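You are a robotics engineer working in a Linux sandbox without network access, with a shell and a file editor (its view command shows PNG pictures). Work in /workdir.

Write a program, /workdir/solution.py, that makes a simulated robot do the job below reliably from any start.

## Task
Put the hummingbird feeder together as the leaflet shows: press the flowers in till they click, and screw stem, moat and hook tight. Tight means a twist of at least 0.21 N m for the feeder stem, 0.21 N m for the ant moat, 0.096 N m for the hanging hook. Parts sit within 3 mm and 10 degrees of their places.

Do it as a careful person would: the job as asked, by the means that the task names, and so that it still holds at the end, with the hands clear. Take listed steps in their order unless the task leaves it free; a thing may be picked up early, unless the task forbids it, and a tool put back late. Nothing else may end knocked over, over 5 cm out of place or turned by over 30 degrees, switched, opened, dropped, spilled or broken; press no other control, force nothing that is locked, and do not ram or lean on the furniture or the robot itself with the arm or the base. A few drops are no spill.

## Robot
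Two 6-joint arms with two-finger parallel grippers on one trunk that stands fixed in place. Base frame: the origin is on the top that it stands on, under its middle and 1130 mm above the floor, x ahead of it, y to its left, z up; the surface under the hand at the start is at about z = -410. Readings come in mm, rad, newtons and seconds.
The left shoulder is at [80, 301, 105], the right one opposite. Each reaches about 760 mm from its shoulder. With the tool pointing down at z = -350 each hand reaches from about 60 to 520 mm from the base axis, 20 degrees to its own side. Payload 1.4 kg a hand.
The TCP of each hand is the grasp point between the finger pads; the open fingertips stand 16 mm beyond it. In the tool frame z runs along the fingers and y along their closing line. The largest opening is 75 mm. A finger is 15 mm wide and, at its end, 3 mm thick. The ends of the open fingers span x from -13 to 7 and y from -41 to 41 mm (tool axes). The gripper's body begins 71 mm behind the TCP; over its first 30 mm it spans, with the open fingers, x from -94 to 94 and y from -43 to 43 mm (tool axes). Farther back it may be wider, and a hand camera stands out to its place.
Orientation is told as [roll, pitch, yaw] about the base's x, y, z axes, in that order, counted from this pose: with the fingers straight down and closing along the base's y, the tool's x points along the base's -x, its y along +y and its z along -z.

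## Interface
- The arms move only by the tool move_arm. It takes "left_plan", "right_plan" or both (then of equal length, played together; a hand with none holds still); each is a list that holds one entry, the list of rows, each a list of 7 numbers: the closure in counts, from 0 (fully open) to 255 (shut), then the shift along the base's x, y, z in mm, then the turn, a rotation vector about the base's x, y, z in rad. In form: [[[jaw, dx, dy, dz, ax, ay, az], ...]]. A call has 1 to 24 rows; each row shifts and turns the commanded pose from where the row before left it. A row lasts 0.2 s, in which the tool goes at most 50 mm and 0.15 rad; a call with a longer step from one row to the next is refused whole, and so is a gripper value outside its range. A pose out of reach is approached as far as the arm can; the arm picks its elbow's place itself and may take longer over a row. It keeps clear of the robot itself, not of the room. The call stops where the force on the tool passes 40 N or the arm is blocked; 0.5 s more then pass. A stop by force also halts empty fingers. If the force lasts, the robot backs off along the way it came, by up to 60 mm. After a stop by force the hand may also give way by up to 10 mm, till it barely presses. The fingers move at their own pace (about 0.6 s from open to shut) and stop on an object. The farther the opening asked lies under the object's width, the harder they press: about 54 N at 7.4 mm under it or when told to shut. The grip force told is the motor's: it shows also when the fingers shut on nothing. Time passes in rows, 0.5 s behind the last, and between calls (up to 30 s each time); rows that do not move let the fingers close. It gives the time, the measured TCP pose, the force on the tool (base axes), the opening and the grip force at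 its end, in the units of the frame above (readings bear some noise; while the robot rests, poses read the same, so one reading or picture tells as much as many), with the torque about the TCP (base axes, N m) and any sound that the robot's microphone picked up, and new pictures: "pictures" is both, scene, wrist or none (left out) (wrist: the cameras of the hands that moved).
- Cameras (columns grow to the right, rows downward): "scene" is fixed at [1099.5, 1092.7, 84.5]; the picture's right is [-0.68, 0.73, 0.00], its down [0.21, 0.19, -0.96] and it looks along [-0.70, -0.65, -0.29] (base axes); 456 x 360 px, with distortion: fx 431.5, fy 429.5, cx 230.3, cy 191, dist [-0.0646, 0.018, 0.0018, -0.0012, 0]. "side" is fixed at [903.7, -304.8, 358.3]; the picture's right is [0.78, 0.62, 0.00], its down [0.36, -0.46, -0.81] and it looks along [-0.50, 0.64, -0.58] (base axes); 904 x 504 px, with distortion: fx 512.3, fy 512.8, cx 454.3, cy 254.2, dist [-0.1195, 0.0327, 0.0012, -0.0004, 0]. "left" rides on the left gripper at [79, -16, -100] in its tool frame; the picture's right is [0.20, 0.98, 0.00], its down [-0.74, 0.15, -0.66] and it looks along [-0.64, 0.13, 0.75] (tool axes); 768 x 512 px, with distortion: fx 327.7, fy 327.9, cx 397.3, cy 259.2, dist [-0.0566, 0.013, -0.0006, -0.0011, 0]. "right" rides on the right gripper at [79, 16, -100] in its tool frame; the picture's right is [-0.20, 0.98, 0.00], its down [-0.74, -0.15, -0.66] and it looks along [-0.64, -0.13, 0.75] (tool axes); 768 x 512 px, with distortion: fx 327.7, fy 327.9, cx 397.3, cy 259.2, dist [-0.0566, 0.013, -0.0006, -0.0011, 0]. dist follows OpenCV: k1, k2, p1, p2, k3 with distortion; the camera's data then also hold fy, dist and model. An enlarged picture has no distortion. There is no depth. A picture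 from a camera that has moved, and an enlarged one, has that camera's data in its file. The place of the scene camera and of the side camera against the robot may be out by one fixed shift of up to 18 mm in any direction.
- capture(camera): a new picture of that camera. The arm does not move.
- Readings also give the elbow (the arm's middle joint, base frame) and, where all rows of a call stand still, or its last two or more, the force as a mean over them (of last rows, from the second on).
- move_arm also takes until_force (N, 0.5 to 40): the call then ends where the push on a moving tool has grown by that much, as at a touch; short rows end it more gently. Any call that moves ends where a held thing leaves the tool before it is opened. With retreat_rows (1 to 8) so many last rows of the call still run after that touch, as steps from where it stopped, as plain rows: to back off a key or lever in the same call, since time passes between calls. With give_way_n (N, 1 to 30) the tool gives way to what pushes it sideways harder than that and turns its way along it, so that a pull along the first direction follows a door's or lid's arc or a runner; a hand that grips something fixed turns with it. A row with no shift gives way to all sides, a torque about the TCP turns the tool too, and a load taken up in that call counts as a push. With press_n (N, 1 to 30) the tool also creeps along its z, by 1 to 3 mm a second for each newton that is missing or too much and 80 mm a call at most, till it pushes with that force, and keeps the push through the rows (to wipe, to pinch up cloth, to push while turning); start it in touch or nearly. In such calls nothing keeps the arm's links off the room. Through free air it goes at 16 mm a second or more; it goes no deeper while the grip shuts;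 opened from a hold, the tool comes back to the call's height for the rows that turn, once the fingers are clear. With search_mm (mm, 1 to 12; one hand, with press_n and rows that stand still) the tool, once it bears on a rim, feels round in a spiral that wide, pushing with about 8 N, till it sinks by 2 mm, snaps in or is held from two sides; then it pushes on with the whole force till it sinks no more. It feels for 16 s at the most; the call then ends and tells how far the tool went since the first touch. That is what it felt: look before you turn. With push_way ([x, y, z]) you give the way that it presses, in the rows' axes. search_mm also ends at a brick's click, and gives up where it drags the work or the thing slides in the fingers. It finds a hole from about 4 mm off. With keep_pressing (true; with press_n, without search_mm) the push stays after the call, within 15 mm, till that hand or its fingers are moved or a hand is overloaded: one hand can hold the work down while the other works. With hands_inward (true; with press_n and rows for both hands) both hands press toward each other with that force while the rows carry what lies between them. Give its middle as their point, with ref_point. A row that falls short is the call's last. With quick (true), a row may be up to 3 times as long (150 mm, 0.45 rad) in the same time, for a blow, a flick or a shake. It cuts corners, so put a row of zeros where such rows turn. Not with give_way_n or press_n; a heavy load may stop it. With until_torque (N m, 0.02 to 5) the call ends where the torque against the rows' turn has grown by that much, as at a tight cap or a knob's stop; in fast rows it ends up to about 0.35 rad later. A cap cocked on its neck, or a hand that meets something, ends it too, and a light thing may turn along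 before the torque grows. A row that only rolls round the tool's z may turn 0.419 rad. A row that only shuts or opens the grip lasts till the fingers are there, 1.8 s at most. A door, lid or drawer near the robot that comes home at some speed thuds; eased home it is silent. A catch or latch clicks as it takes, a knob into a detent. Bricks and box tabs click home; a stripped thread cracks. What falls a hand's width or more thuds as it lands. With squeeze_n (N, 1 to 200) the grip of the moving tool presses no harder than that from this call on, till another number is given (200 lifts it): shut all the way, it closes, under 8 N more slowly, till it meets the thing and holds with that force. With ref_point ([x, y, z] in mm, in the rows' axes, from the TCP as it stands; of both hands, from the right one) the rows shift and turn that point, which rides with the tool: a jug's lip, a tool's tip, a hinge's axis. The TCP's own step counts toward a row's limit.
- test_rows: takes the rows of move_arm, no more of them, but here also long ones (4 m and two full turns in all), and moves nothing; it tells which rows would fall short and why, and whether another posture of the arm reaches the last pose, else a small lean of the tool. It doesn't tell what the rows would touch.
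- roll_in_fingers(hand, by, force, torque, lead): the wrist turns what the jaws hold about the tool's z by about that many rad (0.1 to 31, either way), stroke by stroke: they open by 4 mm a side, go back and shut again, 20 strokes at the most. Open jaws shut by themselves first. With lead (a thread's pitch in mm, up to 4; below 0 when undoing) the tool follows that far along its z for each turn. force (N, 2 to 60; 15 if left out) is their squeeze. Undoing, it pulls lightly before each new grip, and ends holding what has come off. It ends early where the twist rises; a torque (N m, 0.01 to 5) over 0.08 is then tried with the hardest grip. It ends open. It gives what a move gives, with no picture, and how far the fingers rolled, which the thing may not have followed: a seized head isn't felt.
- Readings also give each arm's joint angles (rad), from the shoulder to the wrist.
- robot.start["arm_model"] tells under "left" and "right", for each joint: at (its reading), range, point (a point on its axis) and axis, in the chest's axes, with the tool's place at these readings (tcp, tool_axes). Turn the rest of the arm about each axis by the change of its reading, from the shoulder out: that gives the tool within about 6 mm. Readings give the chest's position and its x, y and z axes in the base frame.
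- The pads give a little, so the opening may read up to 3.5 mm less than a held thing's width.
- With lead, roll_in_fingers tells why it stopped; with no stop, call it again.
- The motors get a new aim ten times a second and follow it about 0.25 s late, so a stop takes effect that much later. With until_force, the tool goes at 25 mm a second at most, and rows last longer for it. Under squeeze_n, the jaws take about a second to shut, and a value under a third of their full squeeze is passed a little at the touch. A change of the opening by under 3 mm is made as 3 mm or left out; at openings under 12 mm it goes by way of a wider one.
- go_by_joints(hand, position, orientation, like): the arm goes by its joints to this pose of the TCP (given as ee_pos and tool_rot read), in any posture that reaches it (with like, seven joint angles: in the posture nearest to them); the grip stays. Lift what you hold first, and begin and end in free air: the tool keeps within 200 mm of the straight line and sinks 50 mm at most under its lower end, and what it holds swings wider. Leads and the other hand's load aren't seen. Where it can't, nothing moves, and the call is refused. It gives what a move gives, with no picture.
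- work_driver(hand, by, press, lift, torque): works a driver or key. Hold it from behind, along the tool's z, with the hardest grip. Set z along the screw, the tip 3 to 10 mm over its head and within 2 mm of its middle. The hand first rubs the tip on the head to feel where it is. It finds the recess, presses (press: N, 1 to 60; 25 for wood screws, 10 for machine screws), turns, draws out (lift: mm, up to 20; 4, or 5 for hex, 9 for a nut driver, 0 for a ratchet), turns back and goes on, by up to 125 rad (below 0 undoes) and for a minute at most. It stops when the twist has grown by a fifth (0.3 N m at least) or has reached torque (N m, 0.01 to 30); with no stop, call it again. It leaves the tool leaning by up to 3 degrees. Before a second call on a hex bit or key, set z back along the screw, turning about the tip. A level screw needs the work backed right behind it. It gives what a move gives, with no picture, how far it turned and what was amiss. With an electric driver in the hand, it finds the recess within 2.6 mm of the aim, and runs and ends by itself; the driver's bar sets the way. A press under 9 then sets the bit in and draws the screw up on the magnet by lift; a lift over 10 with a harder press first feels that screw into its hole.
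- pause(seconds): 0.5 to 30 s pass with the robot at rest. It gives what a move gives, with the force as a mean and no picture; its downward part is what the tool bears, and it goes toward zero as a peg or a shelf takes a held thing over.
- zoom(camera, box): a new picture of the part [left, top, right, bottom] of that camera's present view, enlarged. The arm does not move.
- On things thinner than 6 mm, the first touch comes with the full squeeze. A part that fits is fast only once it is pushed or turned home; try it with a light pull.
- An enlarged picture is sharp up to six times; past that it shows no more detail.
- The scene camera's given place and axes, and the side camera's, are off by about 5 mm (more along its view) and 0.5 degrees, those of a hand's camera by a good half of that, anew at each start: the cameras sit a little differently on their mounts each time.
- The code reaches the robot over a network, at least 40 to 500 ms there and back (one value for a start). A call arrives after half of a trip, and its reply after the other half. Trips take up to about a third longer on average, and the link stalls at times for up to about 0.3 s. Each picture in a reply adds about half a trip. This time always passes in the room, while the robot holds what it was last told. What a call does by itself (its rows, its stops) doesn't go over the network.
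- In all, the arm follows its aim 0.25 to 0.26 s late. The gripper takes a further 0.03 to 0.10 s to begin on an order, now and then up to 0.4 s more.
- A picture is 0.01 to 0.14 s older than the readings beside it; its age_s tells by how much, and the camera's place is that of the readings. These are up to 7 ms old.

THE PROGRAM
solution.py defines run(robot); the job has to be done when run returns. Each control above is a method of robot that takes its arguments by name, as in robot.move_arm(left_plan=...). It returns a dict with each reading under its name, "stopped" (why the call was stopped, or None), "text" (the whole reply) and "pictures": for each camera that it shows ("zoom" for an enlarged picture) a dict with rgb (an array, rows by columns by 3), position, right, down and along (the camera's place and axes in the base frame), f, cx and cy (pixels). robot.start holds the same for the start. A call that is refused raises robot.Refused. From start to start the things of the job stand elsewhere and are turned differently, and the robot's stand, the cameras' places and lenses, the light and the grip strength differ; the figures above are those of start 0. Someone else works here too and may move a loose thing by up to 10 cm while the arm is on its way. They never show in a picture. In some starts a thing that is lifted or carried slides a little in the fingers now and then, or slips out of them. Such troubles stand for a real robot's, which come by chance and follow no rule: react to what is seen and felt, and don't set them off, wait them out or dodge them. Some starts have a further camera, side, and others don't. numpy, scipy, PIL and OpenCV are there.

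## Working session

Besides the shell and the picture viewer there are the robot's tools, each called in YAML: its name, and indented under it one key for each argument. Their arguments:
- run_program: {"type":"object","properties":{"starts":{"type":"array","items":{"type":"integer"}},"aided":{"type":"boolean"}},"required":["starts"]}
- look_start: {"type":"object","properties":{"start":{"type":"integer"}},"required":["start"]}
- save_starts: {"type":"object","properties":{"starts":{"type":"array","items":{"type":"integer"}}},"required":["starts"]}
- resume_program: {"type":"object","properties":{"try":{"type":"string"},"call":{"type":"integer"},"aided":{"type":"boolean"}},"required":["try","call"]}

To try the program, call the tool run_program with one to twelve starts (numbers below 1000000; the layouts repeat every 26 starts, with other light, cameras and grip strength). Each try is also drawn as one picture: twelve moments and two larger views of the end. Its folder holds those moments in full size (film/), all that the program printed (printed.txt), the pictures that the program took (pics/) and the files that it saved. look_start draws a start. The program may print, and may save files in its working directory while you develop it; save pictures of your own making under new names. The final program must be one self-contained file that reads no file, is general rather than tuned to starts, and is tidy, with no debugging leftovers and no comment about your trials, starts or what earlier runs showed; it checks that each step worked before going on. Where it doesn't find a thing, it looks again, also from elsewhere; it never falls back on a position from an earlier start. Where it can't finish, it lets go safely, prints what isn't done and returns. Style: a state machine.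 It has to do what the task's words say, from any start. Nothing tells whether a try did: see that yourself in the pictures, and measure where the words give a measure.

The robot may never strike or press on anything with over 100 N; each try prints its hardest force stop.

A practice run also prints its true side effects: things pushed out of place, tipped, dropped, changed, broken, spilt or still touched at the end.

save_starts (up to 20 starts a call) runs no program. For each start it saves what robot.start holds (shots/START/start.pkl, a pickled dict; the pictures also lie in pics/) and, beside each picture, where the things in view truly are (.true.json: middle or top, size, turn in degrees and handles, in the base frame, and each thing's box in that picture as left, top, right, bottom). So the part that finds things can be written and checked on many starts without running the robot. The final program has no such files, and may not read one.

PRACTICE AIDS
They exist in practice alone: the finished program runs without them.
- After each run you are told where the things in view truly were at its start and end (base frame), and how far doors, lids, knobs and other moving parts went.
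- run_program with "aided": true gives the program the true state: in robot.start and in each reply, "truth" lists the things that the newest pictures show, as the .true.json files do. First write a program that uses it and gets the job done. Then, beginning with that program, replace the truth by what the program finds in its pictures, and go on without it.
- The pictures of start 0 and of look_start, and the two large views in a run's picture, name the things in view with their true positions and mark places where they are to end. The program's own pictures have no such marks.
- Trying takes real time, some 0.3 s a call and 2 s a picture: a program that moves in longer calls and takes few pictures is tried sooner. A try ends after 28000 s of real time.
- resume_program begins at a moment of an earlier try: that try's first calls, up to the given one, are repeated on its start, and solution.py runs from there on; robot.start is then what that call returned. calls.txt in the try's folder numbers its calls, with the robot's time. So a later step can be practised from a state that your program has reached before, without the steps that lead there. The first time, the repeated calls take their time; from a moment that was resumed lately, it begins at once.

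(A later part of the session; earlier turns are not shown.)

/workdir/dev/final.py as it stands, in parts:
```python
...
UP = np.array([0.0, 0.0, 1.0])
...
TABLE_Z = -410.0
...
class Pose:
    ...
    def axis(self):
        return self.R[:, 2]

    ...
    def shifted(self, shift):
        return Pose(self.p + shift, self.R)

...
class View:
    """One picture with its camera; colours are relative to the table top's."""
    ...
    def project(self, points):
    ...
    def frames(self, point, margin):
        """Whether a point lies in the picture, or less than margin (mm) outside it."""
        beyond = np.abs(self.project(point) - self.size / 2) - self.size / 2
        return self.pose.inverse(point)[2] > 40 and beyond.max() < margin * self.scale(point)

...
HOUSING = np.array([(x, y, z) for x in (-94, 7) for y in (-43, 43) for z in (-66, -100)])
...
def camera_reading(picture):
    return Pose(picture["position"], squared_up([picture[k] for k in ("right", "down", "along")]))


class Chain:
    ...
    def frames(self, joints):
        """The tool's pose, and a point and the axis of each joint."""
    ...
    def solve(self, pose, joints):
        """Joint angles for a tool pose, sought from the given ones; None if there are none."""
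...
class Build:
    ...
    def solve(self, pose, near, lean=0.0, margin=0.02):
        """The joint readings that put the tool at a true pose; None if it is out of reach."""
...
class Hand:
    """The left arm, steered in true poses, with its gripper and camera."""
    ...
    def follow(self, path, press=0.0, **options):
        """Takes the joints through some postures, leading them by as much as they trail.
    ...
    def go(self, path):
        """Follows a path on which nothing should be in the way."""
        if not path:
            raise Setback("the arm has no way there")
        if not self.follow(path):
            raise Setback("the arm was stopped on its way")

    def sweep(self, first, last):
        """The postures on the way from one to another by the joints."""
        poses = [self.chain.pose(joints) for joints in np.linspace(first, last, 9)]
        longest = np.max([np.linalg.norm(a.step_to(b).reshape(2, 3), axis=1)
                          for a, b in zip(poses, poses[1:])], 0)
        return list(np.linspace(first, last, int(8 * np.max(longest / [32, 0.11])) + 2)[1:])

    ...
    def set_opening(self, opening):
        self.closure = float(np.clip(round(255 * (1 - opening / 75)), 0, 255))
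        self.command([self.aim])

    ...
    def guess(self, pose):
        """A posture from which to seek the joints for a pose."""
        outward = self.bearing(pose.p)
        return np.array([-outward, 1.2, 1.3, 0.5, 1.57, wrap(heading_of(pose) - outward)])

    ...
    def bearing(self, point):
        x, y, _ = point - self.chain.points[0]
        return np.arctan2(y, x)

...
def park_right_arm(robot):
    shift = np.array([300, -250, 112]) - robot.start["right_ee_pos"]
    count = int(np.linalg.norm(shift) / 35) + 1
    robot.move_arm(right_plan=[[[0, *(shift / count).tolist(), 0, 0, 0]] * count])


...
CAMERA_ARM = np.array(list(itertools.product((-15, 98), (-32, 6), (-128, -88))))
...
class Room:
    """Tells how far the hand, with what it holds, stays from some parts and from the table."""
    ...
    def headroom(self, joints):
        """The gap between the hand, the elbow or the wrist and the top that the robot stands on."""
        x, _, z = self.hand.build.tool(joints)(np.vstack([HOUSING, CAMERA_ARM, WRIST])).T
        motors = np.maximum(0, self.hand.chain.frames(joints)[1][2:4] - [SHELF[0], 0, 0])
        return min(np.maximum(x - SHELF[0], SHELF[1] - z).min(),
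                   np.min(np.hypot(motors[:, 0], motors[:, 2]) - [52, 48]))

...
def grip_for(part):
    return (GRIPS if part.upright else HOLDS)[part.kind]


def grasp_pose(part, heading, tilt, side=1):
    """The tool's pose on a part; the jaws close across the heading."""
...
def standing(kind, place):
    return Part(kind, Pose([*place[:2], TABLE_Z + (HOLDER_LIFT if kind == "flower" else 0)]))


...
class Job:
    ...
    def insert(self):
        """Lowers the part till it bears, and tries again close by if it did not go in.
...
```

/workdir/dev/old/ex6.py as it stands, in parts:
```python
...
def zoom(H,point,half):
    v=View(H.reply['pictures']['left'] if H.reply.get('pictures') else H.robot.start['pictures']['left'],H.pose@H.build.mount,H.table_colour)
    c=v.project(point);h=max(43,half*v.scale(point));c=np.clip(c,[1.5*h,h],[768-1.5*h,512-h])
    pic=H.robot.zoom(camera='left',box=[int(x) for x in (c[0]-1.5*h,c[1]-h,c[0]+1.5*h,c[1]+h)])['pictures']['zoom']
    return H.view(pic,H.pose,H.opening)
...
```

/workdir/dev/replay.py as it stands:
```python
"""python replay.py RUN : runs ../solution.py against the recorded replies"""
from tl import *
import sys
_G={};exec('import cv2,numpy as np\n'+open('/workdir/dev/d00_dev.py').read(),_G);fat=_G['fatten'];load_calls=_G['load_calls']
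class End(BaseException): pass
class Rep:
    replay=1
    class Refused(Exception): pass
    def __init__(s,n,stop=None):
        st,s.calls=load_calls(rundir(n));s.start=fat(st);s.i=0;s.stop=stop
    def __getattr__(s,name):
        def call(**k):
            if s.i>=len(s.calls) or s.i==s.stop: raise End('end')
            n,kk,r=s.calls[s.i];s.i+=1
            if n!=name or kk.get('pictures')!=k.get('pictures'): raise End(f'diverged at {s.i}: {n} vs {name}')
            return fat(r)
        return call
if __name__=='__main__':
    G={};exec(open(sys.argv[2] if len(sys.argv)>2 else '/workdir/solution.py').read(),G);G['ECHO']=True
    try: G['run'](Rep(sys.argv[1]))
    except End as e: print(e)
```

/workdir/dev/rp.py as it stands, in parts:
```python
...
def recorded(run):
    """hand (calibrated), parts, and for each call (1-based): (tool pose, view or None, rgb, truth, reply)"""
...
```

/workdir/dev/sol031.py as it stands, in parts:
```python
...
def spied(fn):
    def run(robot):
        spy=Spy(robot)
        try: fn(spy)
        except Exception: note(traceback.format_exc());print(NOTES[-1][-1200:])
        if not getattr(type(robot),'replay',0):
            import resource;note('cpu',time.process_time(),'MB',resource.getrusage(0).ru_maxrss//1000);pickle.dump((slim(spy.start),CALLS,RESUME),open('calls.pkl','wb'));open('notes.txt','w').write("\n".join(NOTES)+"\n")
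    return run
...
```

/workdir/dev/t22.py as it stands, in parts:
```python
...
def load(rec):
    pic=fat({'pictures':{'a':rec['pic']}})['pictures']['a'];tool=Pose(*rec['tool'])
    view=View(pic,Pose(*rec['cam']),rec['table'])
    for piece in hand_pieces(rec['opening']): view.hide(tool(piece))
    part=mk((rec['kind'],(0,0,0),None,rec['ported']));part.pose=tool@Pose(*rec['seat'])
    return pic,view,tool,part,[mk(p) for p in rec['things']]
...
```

```bash
cd /workdir/dev; cat t49.py; cat rp.py; cat p40_arm.py; grep -h resized ../runs/03[1-4]_*/notes.txt | sed 's/  */ /g' | awk '{print $3}' | sort | uniq -c
```

```text
from rp import *
import sys,time,glob,json
H,P,C,get=recorded('33_300')
def ok(kind,xy,tilts=(15,25,35,40,45,50)):
    p=standing(kind,xy);g=grip_for(p);room=Room(H,[],g.opening);out=H.bearing(p.pose.p)
    return best_posture(H,room,[(0,grasp_pose(p,out,np.radians(t))) for t in tilts],(0,)) is not None
lim={}
for b in range(35,76,5):
    for m in range(620,440,-4):
        if ok('shade',np.array([60,300,0])+turn(UP*np.radians(b))@[m,0,0]): break
    lim[b]=m
print(lim)
S=set()
for f in glob.glob('/workdir/shots/*/pics/*scene*.true.json'):
    T=json.load(open(f));T=[v for v in T.values() if isinstance(v,list) and v and isinstance(v[0],dict)][0]
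    for t in T:
        if t['name']=='sun shade': S.add(tuple(t['centre'][:2]))
S=np.array(list(S));print(len(S),S.min(0),S.max(0))
rng=np.random.default_rng(0);N=20000
a=rng.uniform(0,6.283,N);L=rng.uniform(50,100,N);Q=S[rng.integers(len(S),size=N)]+L[:,None]*np.c_[np.cos(a),np.sin(a)]
Q=Q[(Q[:,0]>240)&(Q[:,0]<520)]
d=np.hypot(*(Q-[60,300]).T);b=np.degrees(np.arctan2(Q[:,1]-300,Q[:,0]-60));ex=d-np.interp(b,list(lim),list(lim.values()))
print([(g,round((ex>g).mean(),2)) for g in (0,15,35,50,70)])
d=np.hypot(*(S-[60,300]).T);b=np.degrees(np.arctan2(S[:,1]-300,S[:,0]-60));print(np.sort(d-np.interp(b,list(lim),list(lim.values()))).round())
from replay import *
def program(echo=True):
    G={};exec(''.join(open(f).read() for f in sorted(glob.glob('/workdir/dev/p[0-9][0-9]_*.py'))+['/workdir/dev/d00_dev.py']),G);G['ECHO']=echo;return G
globals().update({k:v for k,v in program().items() if not k.startswith('__')})
def truth_parts(T):
    P=[]
    for t in T:
        k=t['name'].split()[-1];k='flower' if k=='port' else k
        if k in SHAPES and k!='holder': P.append(Part(k,Pose([*t['centre'][:2],t['foot_top_z'][0]],turn([0,0,np.radians(t['yaw'])]))))
    return P
def draw(view,rgb,parts,others=(),sc=1,reach=4):
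    im=cv2.resize(rgb,None,fx=sc,fy=sc,interpolation=cv2.INTER_CUBIC)
    for p in parts:
        e=Edges(view,[p],[q for q in [*parts,*others] if q is not p],1.5)
        if len(e.points)<2: continue
        e.search(reach);m=e.misfit(e.points)
        for uv,f,d in zip(view.project(e.points),e.found,m):
            cv2.circle(im,tuple(((uv+0.5)*sc*16-8).astype(int)),14,(0,255,0) if f and abs(d)<1.5 else (0,0,255),-1,cv2.LINE_AA,4)
    return im
def recorded(run):
    """hand (calibrated), parts, and for each call (1-based): (tool pose, view or None, rgb, truth, reply)"""
    import os
    r=Rep(run);park_right_arm(r);H=Hand(r);f=rundir(run)+'/cal.pkl'
    if os.path.exists(f):
        e,H.table_colour,P=pickle.load(open(f,'rb'));H.build=Build(H.chain,H.build.read_mount,e);parts=[Part(k,Pose(p)) for k,p in P]
    else:
        views,parts=survey(H)[:2];pickle.dump((H.build.errors,H.table_colour,[(p.kind,p.pose.p) for p in parts]),open(f,'wb'))
    H.joints=np.array(r.start['left_joint angles'])[REAL_JOINTS];C={};T=None
    for i,(n,k,rep) in enumerate(r.calls):
        if 'left_joint angles' in rep and n!='zoom' and n!='capture': H.read(rep)
        T=rep.get('truth') or T
        C[i+1]=(H.pose,H.opening,rep,T)
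    def get(i):
        tool,op,rep,T=C[i];pic=list(fat(rep)['pictures'].values())[0];return H.view(pic,tool,op),pic['rgb'],tool
    return H,{p.kind:p for p in parts},C,get
def outline(view,rgb,parts,others=(),sc=1,box=None):
    """all visible contours"""
    im=cv2.resize(rgb,None,fx=sc,fy=sc,interpolation=cv2.INTER_CUBIC);eye=view.pose.p
    for p in parts:
        pts=p.contours(eye,3/view.scale(p.middle)/sc*2)[0];t=first_hit([*parts,*others],eye,unit(pts-eye))[0];pts=pts[t>np.linalg.norm(pts-eye,axis=1)-0.8]
        for uv in view.project(pts): cv2.circle(im,tuple(((uv+0.5)*sc*16-8).astype(int)),10,(0,255,255),-1,cv2.LINE_AA,4)
    return im if box is None else im[box[1]*sc:box[3]*sc,box[0]*sc:box[2]*sc]

# ---------------------------------------------------------------- the arm's build

REAL_JOINTS = [0, 1, 3, 4, 5, 6]
FINGERTIP = np.array([6.0, 1.6, 15.3])     # its corner on the camera's side, from the pad's middle
PAD_END = np.array([1.0, 0.0, 17.0])       # middle of the fingertips, as they meet things

# Convex pieces of one finger (y counts from its pad) and of the gripper's body, in tool axes.
KNEE = [(6, 0, -13), (6, 7, -13), (-30, 0, -13), (-30, 7, -13)]
FINGER = [np.array([(6, 0, 15.5), (6, 3.3, 15.5), (-4, 0, 15.5), (-4, 3.3, 15.5), *KNEE]),
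          np.array([(5, 0, -71), (5, 25, -71), (5, 25, -52), (-70, 0, -45), (-70, 20, -62), *KNEE])]
HOUSING = np.array([(x, y, z) for x in (-94, 7) for y in (-43, 43) for z in (-66, -100)])


def hand_pieces(opening):
    return [HOUSING] + [(piece + [0, opening / 2, 0]) * [1, side, 1]
                        for piece in FINGER for side in (-1, 1)]


def heading_of(tool):
    """The direction on the table at right angles to the closing line, away from the camera."""
    return np.arctan2(-tool.R[0, 1], tool.R[1, 1])


def tool_reading(reply, hand="left"):
    R = Rotation.from_euler("xyz", reply[hand + "_tool_rot"]).as_matrix()
    return Pose(reply[hand + "_ee_pos"], R @ DOWNWARD)


def camera_reading(picture):
    return Pose(picture["position"], squared_up([picture[k] for k in ("right", "down", "along")]))


class Chain:
    """The joints of the left arm as its own model tells them."""

    def __init__(self, start):
        model = start["arm_model"]["left"]
        chest = np.array(start["chest position"])
        self.zero, self.limits, points, axes = (
            np.array(model[key])[REAL_JOINTS] for key in ("at", "range", "point", "axis"))
        self.points, self.axes = points + chest, unit(axes)
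        self.tool = Pose(model["tcp"] + chest, squared_up(model["tool_axes"]))

    def frames(self, joints):
        """The tool's pose, and a point and the axis of each joint."""
        R, p = np.eye(3), np.zeros(3)
        points, axes = np.empty((2, 6, 3))
        for i, angle in enumerate(joints - self.zero):
            points[i], axes[i] = R @ self.points[i] + p, R @ self.axes[i]
            R = R @ turn(self.axes[i] * angle)
            p = points[i] - R @ self.points[i]
        return Pose(p, R) @ self.tool, points, axes

    def pose(self, joints):
        return self.frames(joints)[0]

    def torques(self, joints, point, force):
        """The torque (N m) that a force at a point puts on each joint."""
        _, points, axes = self.frames(joints)
        return np.cross(axes, point - points) @ force / 1000

    def weight(self, joints):
        """Roughly the torque that the arm's own weight puts on each joint."""
        tool, points, axes = self.frames(joints)
        links = (points[1:4] + points[2:5]) / 2
        middles = np.vstack([links, points[5], points[5] + 40 * tool.axis])
        masses = np.array([1.5, 1.0, 0.45, 0.4, 0.6]) * (np.arange(1, 6) >= np.arange(6)[:, None])
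        levers = np.cross(axes[:, None], middles - points[:, None])[..., 2]
        return -0.00981 * np.sum(masses * levers, 1)

    def solve(self, pose, joints):
        """Joint angles for a tool pose, sought from the given ones; None if there are none."""
        for _ in range(25):
            tool, points, axes = self.frames(joints)
            error = tool.step_to(pose) * [1, 1, 1, 200, 200, 200]
            if np.abs(error).max() < 0.01:
                return joints
            slopes = np.vstack([np.cross(axes, tool.p - points).T, 200 * axes.T])
            step = slopes.T @ np.linalg.solve(slopes @ slopes.T + 9 * np.eye(6), error)
            joints = joints + step * min(1, 0.5 / np.abs(step).max())
            joints[2] = max(joints[2], 0.05)
        return None


class Build:
    """Where the tool and its camera truly are for given joint readings.

    The errors are: height and tilt of the stand, an offset for each joint, the sag of three joints
    per N m, the play of the first joint, and the camera's place on its mount.
    """

    EXPECTED = np.r_[np.zeros(9), 0, 0.0008, 0.012, 0.0023, np.zeros(6)]
    SPREAD = np.r_[10, 0.02, 0.02, 1e-4, [0.03] * 4, 0.1, 0.0005, 0.0005, 0.005, 0.001,
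                   [3] * 3, [0.006] * 3]

    def __init__(self, chain, read_mount, errors=EXPECTED):
        self.chain, self.read_mount, self.errors = chain, read_mount, errors
        self.stand = Pose((0, 0, errors[0])).turned(turn([*errors[1:3], 0]), chain.points[0])
        self.mount = read_mount.nudged(errors[13:])

    def bend(self, weight, lean):
        """What the joints stand beyond their readings."""
        errors = self.errors
        return errors[3:9] + np.r_[-errors[12] * lean, errors[9:12] * weight[1:4], 0, 0]

    def tool(self, joints, lean=0.0):
        return self.stand @ self.chain.pose(joints + self.bend(self.chain.weight(joints), lean))

    def solve(self, pose, near, lean=0.0, margin=0.02):
        """The joint readings that put the tool at a true pose; None if it is out of reach."""
        joints = self.chain.solve(self.stand.inverse @ pose, near)
        if joints is None:
            return None
        joints = joints - self.bend(self.chain.weight(joints), lean)
        low, high = self.chain.limits.T
        return joints if np.all((joints > low + margin) & (joints < high - margin)) else None


def calibrate(build, surveys, tips, places):
    """Fits the arm's errors and the parts' places to what the camera saw.

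    surveys holds (joints, lean, camera pose assumed, {kind: Fit}), tips holds (view, point in the
    tool, pixel), places the rough position of each kind.
    """
    kinds = [kind for kind in places if any(kind in fits for *_, fits in surveys)]
    count = len(Build.EXPECTED)
    jitter = np.r_[[0.4] * 3, [0.002] * 3]
    weights, whiteners = [], []
    for joints, _, camera, fits in surveys:
        weights.append(build.chain.weight(joints))
        slopes = np.vstack([fit.slopes_about(camera.p) for fit in fits.values()]) * jitter
        whiteners.append(np.linalg.inv(np.linalg.cholesky(np.eye(len(slopes)) + slopes @ slopes.T)))

    def unpack(values):
        spots = {kind: np.r_[xy, TABLE_Z] for kind, xy in zip(kinds, values[count:].reshape(-1, 2))}
        return Build(build.chain, build.read_mount, values[:count]), spots

    def misfit(values):
        trial, spots = unpack(values)
        rows = [(trial.errors - Build.EXPECTED) / Build.SPREAD]
        for (joints, lean, camera, fits), weight, whitener in zip(surveys, weights, whiteners):
            true = trial.stand @ build.chain.pose(joints + trial.bend(weight, lean)) @ trial.mount
            back = camera @ true.inverse
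            rows.append(whitener @ np.concatenate([
                fit.misfit(back @ Pose(spots[kind], fit.pose.levelled().R))
                for kind, fit in fits.items()]))
        for view, point, pixel in tips:
            view.pose = trial.mount
            rows.append((view.project(point) - pixel) / (0.12 * view.scale(point)))
        return np.concatenate(rows)

    values = np.r_[build.errors, np.ravel([places[kind][:2] for kind in kinds])]
    scale = np.r_[Build.SPREAD, np.full(2 * len(kinds), 5.0)]
    for outlier in (15, 4, 1.5):
        values = least_squares(misfit, values, x_scale=scale, loss="soft_l1", f_scale=outlier,
                               max_nfev=20).x
    note("calibrated", np.sqrt(np.mean(misfit(values) ** 2)), np.median(np.abs(misfit(values))))
    return unpack(values)
```

View /workdir/runs/035_start355/film.png

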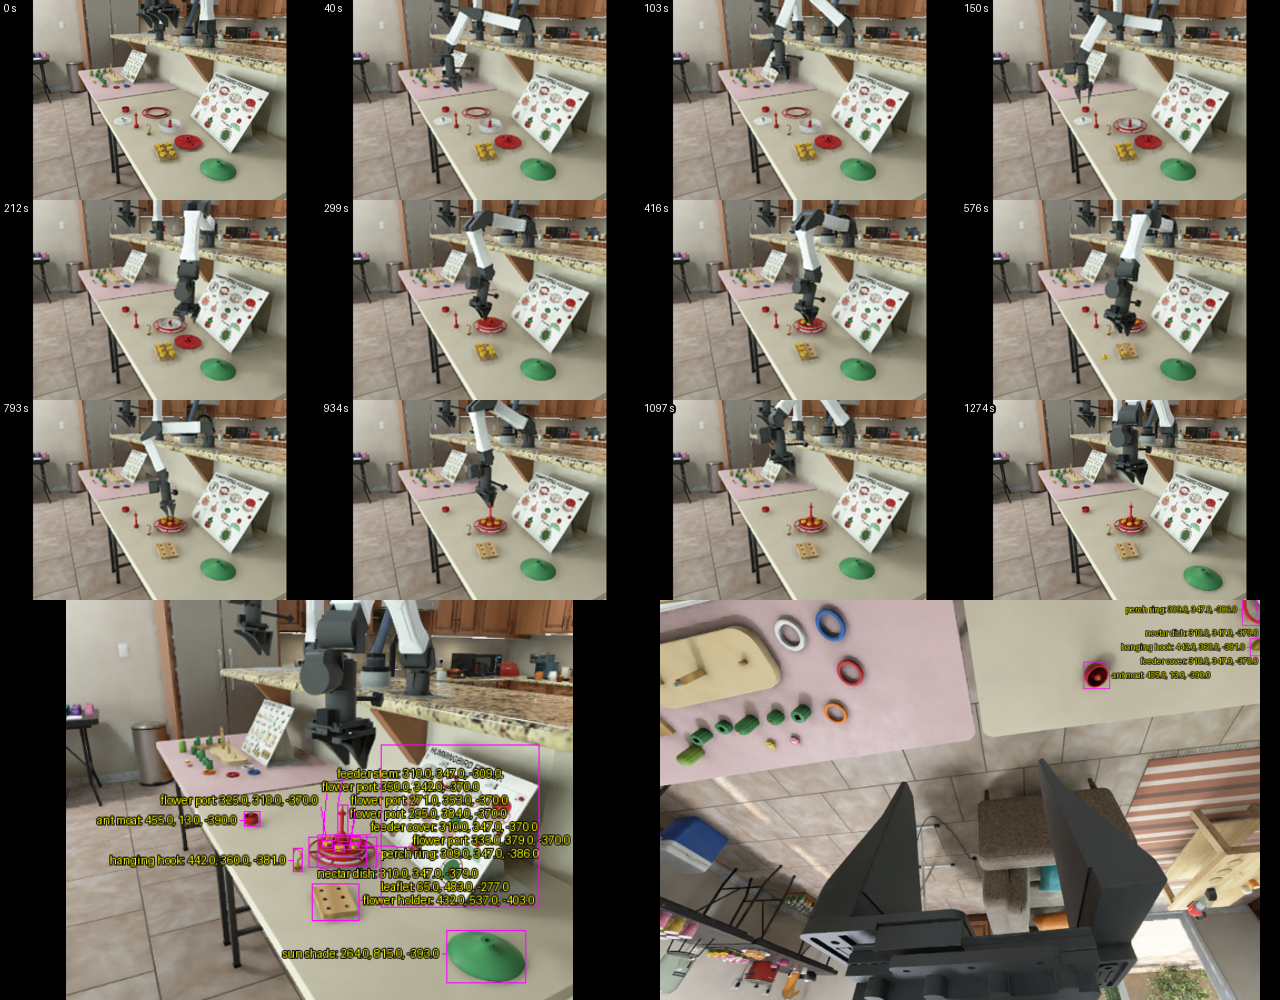

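```bash
cd /workdir/dev; cat > t55.py <<'EOF'
from rp import *
import sys
H,P,C,get=recorded('35_355')
def best(xy,rise=0):
    p=standing('shade',xy);g=grip_for(p);room=Room(H,[],g.opening);out=H.bearing(p.pose.p);R=[]
    for yaw in range(-105,106,15):
        for t in range(0,66,5):
            pose=grasp_pose(p,out+np.radians(yaw),np.radians(t))
            j=H.build.solve(pose.shifted(UP*rise),H.guess(pose),margin=0.12)
            if j is None: continue
            tool=H.build.tool(j)
            low=tool(np.vstack([HOUSING,CAMERA_ARM]))[:,2].min()-TABLE_Z
            f=tool(np.vstack(room.pieces[1:5]))[:,2].min()-TABLE_Z
            if low<5 or f<0: continue
            R.append((round(room.headroom(j),1),yaw,t,round(low),j[2].round(2),H.chain.frames(j)[1][2].round()))
    R.sort(key=lambda r:-r[0]);return R[:3]
for xy in [(264,815),(250,800),(240,780),(300,830),(330,830),(280,800),(240,750)]:
    print(xy,round(np.hypot(xy[0]-60,xy[1]-300)),round(np.degrees(np.arctan2(xy[1]-300,xy[0]-60))));[print('   ',r) for r in best(np.array(xy,float))]
print(H.chain.points)
EOF
python3 t55.py; grep -h "cannot get at the shade" -B1 ../runs/0*/notes.txt | grep look | sed 's/  */ /g' | cut -c1-150 | sort -u | head
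```

```text
[0] calibrated 1.11 0.55
[0] survey [1, 2, 4, 4, 3, 5, 4, 3, 4, 4, 5, 5, 7, 4, 2] 12
[0] calibrated 1.02 0.53
[0] survey [1, 2, 4, 4, 4, 5, 4, 3, 5, 5, 6, 5, 7, 5, 2] 12
[0] calibrated 1.01 0.53
[0] survey [1, 2, 4, 4, 4, 5, 4, 3, 5, 5, 6, 5, 7, 5, 2] 12
(264, 815) 554 68
    (np.float64(1.8), 15, 45, 34, np.float64(1.06), array([175., 554.,  54.]))
    (np.float64(1.3), 15, 40, 46, np.float64(0.97), array([172., 555.,  53.]))
    (np.float64(-2.4), 0, 35, 59, np.float64(0.87), array([160., 559.,  50.]))
(250, 800) 535 69
    (np.float64(9.9), 30, 40, 46, np.float64(1.03), array([180., 553.,  61.]))
    (np.float64(9.6), 30, 45, 34, np.float64(1.1), array([185., 551.,  60.]))
    (np.float64(6.8), 15, 35, 59, np.float64(1.02), array([167., 560.,  65.]))
(240, 780) 513 69
    (np.float64(16.4), 45, 40, 46, np.float64(1.05), array([190., 549.,  66.]))
    (np.float64(16.4), 45, 45, 34, np.float64(1.1), array([196., 546.,  63.]))
    (np.float64(15.4), 30, 30, 70, np.float64(1.01), array([171., 559.,  70.]))
(300, 830) 582 66
    (np.float64(-19.0), 0, 45, 34, np.float64(0.84), array([171., 551.,  33.]))
    (np.float64(-19.6), 0, 50, 22, np.float64(0.93), array([171., 551.,  32.]))
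    (np.float64(-19.6), 15, 50, 22, np.float64(0.88), array([185., 542.,  29.]))
(330, 830) 595 63
    (np.float64(-24.4), 15, 50, 22, np.float64(0.74), array([194., 532.,  14.]))
    (np.float64(-24.9), 15, 55, 10, np.float64(0.8), array([195., 530.,  11.]))
    (np.float64(-29.7), 0, 50, 22, np.float64(0.79), array([180., 542.,  20.]))
(280, 800) 546 66
    (np.float64(8.5), 15, 40, 46, np.float64(1.04), array([182., 552.,  59.]))
    (np.float64(8.3), 15, 45, 34, np.float64(1.12), array([185., 551.,  58.]))
    (np.float64(7.2), 0, 40, 47, np.float64(1.07), array([171., 558.,  62.]))
(240, 750) 485 68
    (np.float64(35.6), 45, 40, 46, np.float64(1.25), array([198., 547.,  83.]))
    (np.float64(33.8), 45, 45, 34, np.float64(1.29), array([204., 543.,  79.]))
    (np.float64(32.6), 45, 35, 59, np.float64(1.2), array([191., 551.,  84.]))
[[ 60.  300.   64.1]
 [ 80.  301.4 105. ]
 [ 88.9 302.1 368.9]
 [340.2 320.2 358.5]
 [379.9 323.1 284.6]
 [340.6 320.  249.2]]
[225] look 25 [-16.36 86.45 -1.13] 0.00 yaw 0.00 tilt 20.00 T(287 828 z0 y98 t0)
[643] look 25 [-47.85 89.47 -0.97] -0.00 yaw 0.00 tilt 15.00 T(264 815 z0 y71 t0)
```

```bash
cd /workdir/dev; cat p50_hand.py; python3 t49.py
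```

```text
# ---------------------------------------------------------------- moving the hand

class Setback(Exception):
    """A step did not work out and has to be taken up again."""


class Hand:
    """The left arm, steered in true poses, with its gripper and camera."""

    TRAIL = np.array([4, 12, 6.5, 7, 5, 4]) / 1000     # how far each joint trails its command
    DRAW_IN = 4.0
    STIFFNESS = np.array([80, 80, 80, 10, 10, 10])     # N m per rad

    def __init__(self, robot):
        self.robot = robot
        start = robot.start
        self.chain = Chain(start)
        self.build = Build(self.chain,
                           tool_reading(start).inverse @ camera_reading(start["pictures"]["left"]))
        self.aim = self.goal = np.array(start["left_joint angles"])[REAL_JOINTS]
        self.way = self.trim = np.zeros(6)
        self.lean = 0.0
        self.closure = 0.0
        self.sounds = ""
        self.table_colour = np.ones(3)
        self.read(start)

    def read(self, reply):
        joints = np.array(reply["left_joint angles"])[REAL_JOINTS]
        tool, points, axes = self.chain.frames(joints)
        slopes = np.vstack([np.cross(axes, tool.p - points).T / 0.15, axes.T / 0.001])
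        error = tool.step_to(tool_reading(reply)) / np.repeat([0.15, 0.001], 3)
        joints += np.linalg.solve(slopes.T @ slopes + np.eye(6) / 0.0007 ** 2, slopes.T @ error)
        self.joints = joints
        self.clock = reply["t"]
        self.opening = reply["left_grip_width"]
        self.push, self.twist = reply["left_ft_force"][2], reply["left_ft_torque"][2]
        self.sounds += "".join(line for line in reply.get("text", "").splitlines()
                               if line.startswith("heard"))

    @property
    def pose(self):
        return self.build.tool(self.joints, self.lean)

    def command(self, aims, **options):
        """Commands the joints through the aims; tells whether the arm was left to do so."""
        last, rows, swivel = self.chain.pose(self.aim), [], self.joints[0]
        for aim in aims:
            if abs(aim[0] - swivel) > 0.008:
                self.lean, swivel = np.sign(aim[0] - swivel), aim[0]
            goal = self.chain.pose(aim)
            length = np.linalg.norm(last.step_to(goal).reshape(2, 3), axis=1)
            for left in range(int(np.max(length / [48, 0.145])) + 1, 0, -1):
                step = last.step_to(goal) / left
                step = np.r_[step[:3].round(1), step[3:].round(3)]
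                last = last.nudged(step)
                rows.append([self.closure, *step.tolist()])
        for first in range(0, len(rows), 24):
            reply = self.robot.move_arm(left_plan=[rows[first:first + 24]], **options)
            self.read(reply)
            if reply["stopped"] or "out of reach" in reply["text"]:
                self.aim = self.goal = self.joints
                self.way = self.trim = np.zeros(6)
                return False
        reached = self.chain.solve(last, aim)
        self.aim = aim if reached is None else reached
        return True

    def follow(self, path, press=0.0, **options):
        """Takes the joints through some postures, leading them by as much as they trail.

        With press, they are also led by what makes the tool bear down with that force.
        """
        aims = []
        give = 1 / self.STIFFNESS + self.build.errors[[9, 9, 10, 11, 11, 11]]
        for joints in path:
            self.way = np.clip(self.way + (joints - self.goal) / 0.002, -1, 1)
            self.goal = joints
            load = self.chain.torques(joints, self.chain.pose(joints)(PAD_END), -press * UP)
            aims.append(joints + self.TRAIL * self.way + self.trim + give * load)
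        return self.command(aims, **options)

    def go(self, path):
        """Follows a path on which nothing should be in the way."""
        if not path:
            raise Setback("the arm has no way there")
        if not self.follow(path):
            raise Setback("the arm was stopped on its way")

    def sweep(self, first, last):
        """The postures on the way from one to another by the joints."""
        poses = [self.chain.pose(joints) for joints in np.linspace(first, last, 9)]
        longest = np.max([np.linalg.norm(a.step_to(b).reshape(2, 3), axis=1)
                          for a, b in zip(poses, poses[1:])], 0)
        return list(np.linspace(first, last, int(8 * np.max(longest / [32, 0.11])) + 2)[1:])

    def through(self, joints, poses):
        """The postures that lead on from one through some poses; none if they are out of reach."""
        path = [joints]
        for pose in poses:
            path.append(self.build.solve(pose, path[-1], self.lean, 0.0))
            if path[-1] is None:
                return []
        return path[1:]

    def line(self, joints, pose, stride):
        """The postures, stride mm apart, on a straight line to a pose."""
        start = self.build.tool(joints, self.lean)
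        step = start.step_to(pose)
        count = int(max(np.linalg.norm(step[:3]) / stride, np.linalg.norm(step[3:]) / 0.1)) + 1
        return self.through(joints, [start.nudged(step * (i + 1) / count) for i in range(count)])

    def move(self, pose, stride=10.0):
        path = self.line(self.goal, pose, stride)
        self.go(path + path[-1:])

    def off(self, pose):
        """How far the tool is from a pose, in mm; height and turn count less."""
        return np.linalg.norm(self.pose.step_to(pose) * [1, 1, 0.4, 30, 30, 15])

    def come_down(self, pose, rise=9.0):
        """Comes down onto a pose in free air, each joint from one side; learns from the miss."""
        top = self.line(self.goal, pose.shifted(UP * rise), 10)
        down = top and self.line(top[-1], pose, 3.1)
        if down:
            travel = down[-1] - top[-1]
            sway = np.where(travel > 0.001, -1, 1) * np.maximum(0, 0.008 - np.abs(travel))
            down = top + [top[-1] + sway, top[-1]] + down + down[-1:] * 3
        self.go(down)
        miss = self.goal - self.joints
        note("  down", self.pose.step_to(pose)[:3], (self.trim * 1000).round(), self.way.round(1))
        trim = self.trim + (0.45 if np.abs(miss).max() < 0.02 else 0.9) * miss
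        self.trim = np.clip(trim, -0.012, 0.012)
        self.aim = self.aim - (trim - self.trim)   # more than friction: the command has strayed

    def settle(self, pose, tolerance):
        for _ in range(4):
            if self.off(pose) > tolerance:
                self.come_down(pose)
        if self.off(pose) > tolerance + 2.5:
            raise Setback("the hand does not come to its place")

    def lift(self, height):
        """Goes straight up, by less if the arm does not reach so high.

        The arm draws in as its joints reverse, so it is aimed outward by as much.
        """
        outward = turn(UP * self.bearing(self.pose.p)) @ [self.DRAW_IN, 0, 0]
        for rise in np.arange(height, 0, -10):
            levels = np.linspace(min(8, rise), rise, int(rise / 10) + 1)
            path = self.through(self.goal, [self.pose.shifted(outward + UP * z) for z in levels])
            if path:
                return self.go(path + path[-1:])

    def relax(self):
        self.goal, self.way = self.joints, np.zeros(6)
        self.command([self.joints] * 2)

    def set_opening(self, opening):
        self.closure = float(np.clip(round(255 * (1 - opening / 75)), 0, 255))
        self.command([self.aim])

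    def shut(self):
        """Shuts the fingers softly, so that they do not fling a light part, and then firmly."""
        self.closure = 255.0
        for squeeze in (8, 200):
            self.command([self.aim], squeeze_n=squeeze)

    def picture(self):
        return self.robot.capture(camera="left")["pictures"]["left"]

    def look(self):
        return self.view(self.picture(), self.pose, self.opening)

    def look_closer(self, view, point, radius):
        """An enlarged picture of what lies round a point in the present view."""
        half = np.clip(radius * view.scale(point), 43, 250) * np.array([1.5, 1])
        centre = np.clip(view.project(point), half, view.size - half)
        box = np.r_[centre - half, centre + half].astype(int).tolist()
        picture = self.robot.zoom(camera="left", box=box)["pictures"]["zoom"]
        return self.view(picture, self.pose, self.opening)

    def view(self, picture, tool, opening):
        """A picture with its true camera, and with the hand itself masked."""
        view = View(picture, tool @ self.build.mount, self.table_colour)
        for piece in hand_pieces(opening):
            view.hide(tool(piece))
        return view

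    def guess(self, pose):
        """A posture from which to seek the joints for a pose."""
        outward = self.bearing(pose.p)
        return np.array([-outward, 1.2, 1.3, 0.5, 1.57, wrap(heading_of(pose) - outward)])

    def posture(self, pose):
        return self.build.solve(pose, self.guess(pose))

    def bearing(self, point):
        x, y, _ = point - self.chain.points[0]
        return np.arctan2(y, x)

    def facing(self, point, yaw=0.0, tilt=0.0):
        return turn(UP * (self.bearing(point) + yaw)) @ turn([0, -tilt, 0]) @ DOWNWARD
{35: 596, 40: 596, 45: 596, 50: 588, 55: 560, 60: 544, 65: 532, 70: 444, 75: 444}
25 [303. 686.] [460. 746.]
[(0, np.float64(0.31)), (15, np.float64(0.23)), (35, np.float64(0.12)), (50, np.float64(0.05)), (70, np.float64(0.01))]
[-88. -83. -82. -68. -58. -54. -50. -46. -45. -45. -44. -43. -38. -38. -38. -37. -33. -33. -31. -31. -31. -30. -27. -26. -23.]
```

```bash
cd /workdir/dev; cat mk.sh; python3 - <<'EOF'
import glob,json
for f in sorted(glob.glob('/workdir/shots/*/pics/*scene*.true.json'),key=lambda f:int(f.split('/')[3]))[:26]:
    T=json.load(open(f));T=[v for v in T.values() if isinstance(v,list) and v and isinstance(v[0],dict)][0]
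    print(f.split('/')[3],[t['centre'][:2] for t in T if t['name']=='sun shade'],len(glob.glob(f.rsplit('/',1)[0]+'/*side*.png')),end='; ')
EOF
cat p60_survey.py | head -60
```

```text
#!/bin/bash
cd /workdir/dev; cat p[0-9][0-9]_*.py d00_dev.py "$@" > ../solution.py
0 [[368.0, 720.0]] 1; 1 [[460.0, 689.0]] 1; 2 [[303.0, 741.0]] 1; 3 [[365.0, 737.0]] 1; 4 [[311.0, 733.0]] 1; 5 [[355.0, 690.0]] 1; 6 [[452.0, 697.0]] 1; 7 [[319.0, 744.0]] 1; 8 [[332.0, 706.0]] 1; 9 [[361.0, 735.0]] 1; 10 [[439.0, 719.0]] 1; 11 [[359.0, 714.0]] 1; 12 [[372.0, 689.0]] 1; 13 [[344.0, 746.0]] 1; 14 [[365.0, 710.0]] 1; 15 [[320.0, 730.0]] 1; 16 [[451.0, 706.0]] 1; 17 [[312.0, 734.0]] 1; 18 [[344.0, 746.0]] 1; 19 [[325.0, 729.0]] 1; 20 [[331.0, 739.0]] 1; 21 [[393.0, 725.0]] 1; 22 [[310.0, 727.0]] 1; 23 [[345.0, 738.0]] 1; 24 [[353.0, 686.0]] 1; 25 [[337.0, 738.0]] 1; 
# ---------------------------------------------------------------- getting one's bearings

# Outlooks: bearing (deg) and distance from the arm's base, height, yaw and tilt (deg) of the tool.
CLOSE_UPS = [(48, 440, -240, 0, 10), (42, 400, -240, 80, 0), (20, 370, -230, -75, 0),
             (5, 280, -260, 0, 20), (0, 400, -240, 60, -15), (-15, 400, -230, 100, 0),
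             (-40, 400, -250, 0, 0), (-35, 300, -240, -50, 15), (-25, 290, -250, 20, 25),
             (-5, 330, -270, 0, -5)]
OVERVIEW = [(-38, 300, -90, 0, -20), (-30, 330, -90, 0, -3), (0, 320, -90, 0, -5),
            (35, 350, -90, 0, -18), (42, 380, -90, 0, 0)]
LANDMARKS = ["dish", "ring", "guard", "cover", "shade", "moat", "stem"]


def park_right_arm(robot):
    shift = np.array([300, -250, 112]) - robot.start["right_ee_pos"]
    count = int(np.linalg.norm(shift) / 35) + 1
    robot.move_arm(right_plan=[[[0, *(shift / count).tolist(), 0, 0, 0]] * count])


def outlook_pose(hand, outlook):
    bearing, distance, z, yaw, tilt = outlook
    point = hand.chain.points[0] * [1, 1, 0] + turn(UP * np.radians(bearing)) @ [distance, 0, z]
    return Pose(point, hand.facing(point, np.radians(yaw), np.radians(tilt)))


def outlooks_round(hand, point, z):
    """Outlooks on a place on the table from three sides."""
    distance = np.linalg.norm((point - hand.chain.points[0])[:2])
    reach = np.clip(distance - 50, 300, 400)
    return [(np.degrees(hand.bearing(point) + side * 110 / distance), reach, z, -40 * side,
             np.clip((distance - reach - 50) / 5, -20, 15)) for side in (-1, 0, 1)]


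def visit(hand, outlook):
    """Takes a picture from an outlook; returns it with the joint readings."""
    joints = hand.posture(outlook_pose(hand, outlook))
    if joints is not None:
        hand.go(hand.sweep(hand.joints, joints) + [joints] * 4)
    return hand.picture(), hand.joints, hand.lean, hand.opening


def shot_view(hand, shot):
    picture, joints, lean, opening = shot
    return hand.view(picture, hand.build.tool(joints, lean), opening)


def table_colour(view):
    """The commonest colour on the part of the table before the arm."""
    points = np.stack(np.mgrid[260:500:6, 100:550:6, TABLE_Z:TABLE_Z + 1], -1).reshape(1, -1, 3)
    pixels = view.project(points)
    return np.median(view.sample(pixels)[view.shows(pixels)], 0)


def see_fingertips(hand):
    """Pixels of both fingertips at several openings, which tie the camera to the fingers."""
    tips = []
    for opening in (20, 48, 75):
        hand.set_opening(opening)
        picture = hand.robot.zoom(camera="left", box=[250, 120, 550, 320])["pictures"]["zoom"]
        view = View(picture, hand.build.mount, hand.table_colour)
```

```bash
cd /workdir/dev; cat > e41.py <<'EOF'
def probe(robot):
    park_right_arm(robot);hand=Hand(robot)
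    hand.set_opening(0)
    for bearing in (68,60):
        def at(q): return np.array([-np.radians(bearing),q,0.55,0.1,1.57,0.0])
        def elbow(j): return hand.chain.frames(j)[1][2]
        qs=np.arange(1.0,2.2,0.002);zs=np.array([elbow(at(q))[2] for q in qs])
        q=lambda z: qs[np.abs(zs-z).argmin()]
        j0=at(q(120));hand.go(hand.sweep(hand.joints,j0)+[j0]*3)
        for z in (70,60,54,48,44,40,37,34,31,28,25,22,19,16,13,10):
            j=at(q(z));ok=hand.follow(list(np.linspace(hand.goal,j,5))+[j]*3)
            lag=(hand.goal-hand.joints)[1]
            print(bearing,z,elbow(hand.joints).round(1),round(lag*1000,1),round(hand.push,1),hand.pose.p.round(),ok)
            if z in (54,40):
                pic=robot.capture(camera='scene')['pictures']['scene'];v=View(pic,camera_reading(pic),np.ones(3))
                c=v.project(elbow(hand.joints));box=[int(np.clip(x,0,m)) for x,m in zip((c[0]-50,c[1]-40,c[0]+50,c[1]+40),(456,360,456,360))]
                robot.zoom(camera='scene',box=box)
            if not ok or lag>0.02: break
        hand.go(hand.sweep(hand.joints,j0)+[j0]*3)
run=spied(probe)
EOF
python3 - <<'EOF'
import sys;sys.path.insert(0,'/workdir/dev')
from rp import *
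H,P,C,get=recorded('35_355')
for q in (1.4,1.7,1.8,1.9,1.95):
    j=np.array([-np.radians(68),q,0.55,0.1,1.57,0.0]);t,p,a=H.chain.frames(j);print(q,p[2].round(),t.p.round(),t.axis.round(2),H.chain.limits[3])
EOF
./mk.sh e41.py
```

```text
1.4 [165. 560. 150.] [331. 970. -35.] [ 0.33  0.82 -0.46] [-1.54  1.54]
1.7 [166. 561.  71.] [ 304.  903. -236.] [ 0.27  0.66 -0.7 ] [-1.54  1.54]
1.8 [164. 557.  45.] [ 290.  868. -298.] [ 0.24  0.59 -0.77] [-1.54  1.54]
1.9 [161. 550.  20.] [ 274.  828. -355.] [ 0.21  0.52 -0.83] [-1.54  1.54]
1.95 [159. 546.   7.] [ 265.  806. -382.] [ 0.19  0.48 -0.86] [-1.54  1.54]
```

run_program:
  starts: [6]

```text
start 6: the program ran to its end; ended at 24 s after 10 calls; force stops 0; side effects: none; picture: runs/036_start6/film.png
truly, at the start (base frame, mm): nectar dish middle [369.0, 357.0, -379.0], turned 74.0 degrees; perch ring middle [262.0, 116.0, -404.0], turned 85.0 degrees; insect guard middle [505.0, 161.0, -402.0], turned 84.0 degrees; feeder cover middle [286.0, 524.0, -398.0], turned 93.0 degrees; sun shade middle [452.0, 697.0, -393.0], turned 93.0 degrees; flower port middle [498.0, 496.0, -394.0], turned 108.0 degrees; flower port middle [487.0, 530.0, -394.0], turned 108.0 degrees; flower port middle [475.0, 564.0, -394.0], turned 108.0 degrees; flower port middle [460.0, 484.0, -394.0], turned 108.0 degrees; flower port middle [449.0, 518.0, -394.0], turned 108.0 degrees; flower port middle [437.0, 552.0, -394.0], turned 108.0 degrees; feeder stem middle [531.0, 256.0, -361.0], turned 64.0 degrees; ant moat middle [422.0, 16.0, -390.0], turned 110.0 degrees; hanging hook middle [549.0, 351.0, -381.0], turned 72.0 degrees
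truly, at the end (base frame, mm): nectar dish middle [369.0, 357.0, -379.0], turned 74.0 degrees; perch ring middle [262.0, 116.0, -404.0], turned 85.0 degrees; insect guard middle [505.0, 161.0, -402.0], turned 84.0 degrees; feeder cover middle [286.0, 524.0, -398.0], turned 93.0 degrees; sun shade middle [452.0, 697.0, -393.0], turned 93.0 degrees; flower port middle [498.0, 496.0, -394.0], turned 108.0 degrees; flower port middle [487.0, 530.0, -394.0], turned 108.0 degrees; flower port middle [475.0, 564.0, -394.0], turned 108.0 degrees; flower port middle [460.0, 484.0, -394.0], turned 108.0 degrees; flower port middle [449.0, 518.0, -394.0], turned 108.0 degrees; flower port middle [437.0, 552.0, -394.0], turned 108.0 degrees; feeder stem middle [531.0, 256.0, -361.0], turned 64.0 degrees; ant moat middle [422.0, 16.0, -390.0], turned 110.0 degrees; hanging hook middle [549.0, 351.0, -381.0], turned 72.0 degrees
68 70 [164.2 561.6  67.8] -8.4 2.2 [ 301.  903. -237.] True
68 60 [164.4 561.4  67. ] 26.5 3.0 [ 303.  905. -234.] True
60 70 [202.4 544.1  76.2] 23.4 0.4 [ 383.  857. -239.] True
```

```bash
cd /workdir/dev; python3 - <<'EOF'
import pickle
st,calls,_=pickle.load(open('/workdir/runs/036_start6/calls.pkl','rb'))
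for n,k,r in calls[2:]:
    print(n,len(k.get('left_plan',[[]])[0]),r['left_joint angles'],r['left_elbow'],r['left_ft_force'],r['left_ft_torque'],[l[:200] for l in r['text'].split('\n') if not l.startswith(('left_','right_','chest','t:'))])
EOF
ls /workdir/runs/036_start6/film
```

```text
move_arm 24 [-1.108, 1.407, 0.0, 0.62, 0.208, 1.571, -0.019] [185.1, 551.0, 148.1] [-3.5, -4.4, 1.2] [-0.01, -0.02, -0.05] ["left joints allow a turn about the tool's z of: [2.094, -2.094]"]
move_arm 5 [-1.189, 1.557, 0.0, 0.449, 0.14, 1.573, 0.002] [166.1, 563.1, 109.1] [-0.1, -0.2, 0.0] [0.01, 0.0, 0.02] ["left joints allow a turn about the tool's z of: [2.094, -2.094]"]
move_arm 8 [-1.192, 1.712, 0.0, 0.517, 0.112, 1.573, 0.0] [164.1, 560.9, 67.9] [-1.3, -2.9, 2.2] [0.03, -0.04, -0.01] ["left joints allow a turn about the tool's z of: [2.094, -2.094]", 'the left upper arm leant on something, up to 13 N']
move_arm 8 [-1.192, 1.716, 0.0, 0.503, 0.115, 1.573, 0.0] [164.0, 561.1, 67.0] [-1.7, -3.9, 3.0] [-0.04, 0.0, 0.0] ["left joints allow a turn about the tool's z of: [2.094, -2.094]", 'the left upper arm leant on something, up to 15 N']
move_arm 8 [-1.185, 1.534, 0.0, 0.525, 0.113, 1.567, 0.002] [166.9, 562.9, 115.0] [2.5, 3.8, -1.8] [-0.06, 0.03, 0.04] ["left joints allow a turn about the tool's z of: [2.094, -2.094]", 'the left upper arm leant on something, up to 15 N']
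move_arm 7 [-1.042, 1.543, 0.0, 0.515, 0.12, 1.569, 0.003] [203.0, 545.0, 111.9] [-0.2, 0.8, -0.3] [-0.01, -0.03, -0.02] ["left joints allow a turn about the tool's z of: [2.094, -2.094]"]
move_arm 9 [-1.044, 1.681, 0.0, 0.585, 0.089, 1.571, 0.003] [202.0, 544.1, 76.2] [-0.5, -0.1, 0.4] [-0.03, 0.03, 0.02] ["left joints allow a turn about the tool's z of: [2.094, -2.094]"]
move_arm 8 [-1.049, 1.531, 0.0, 0.543, 0.101, 1.569, 0.0] [202.0, 546.0, 115.9] [0.6, 2.4, -1.4] [-0.01, 0.0, -0.01] ["left joints allow a turn about the tool's z of: [2.094, -2.094]"]
00_0s.png
01_0s.png
02_9s.png
03_9s.png
04_9s.png
05_15s.png
06_15s.png
07_22s.png
08_22s.png
09_22s.png
10_24s.png
11_24s.png
```

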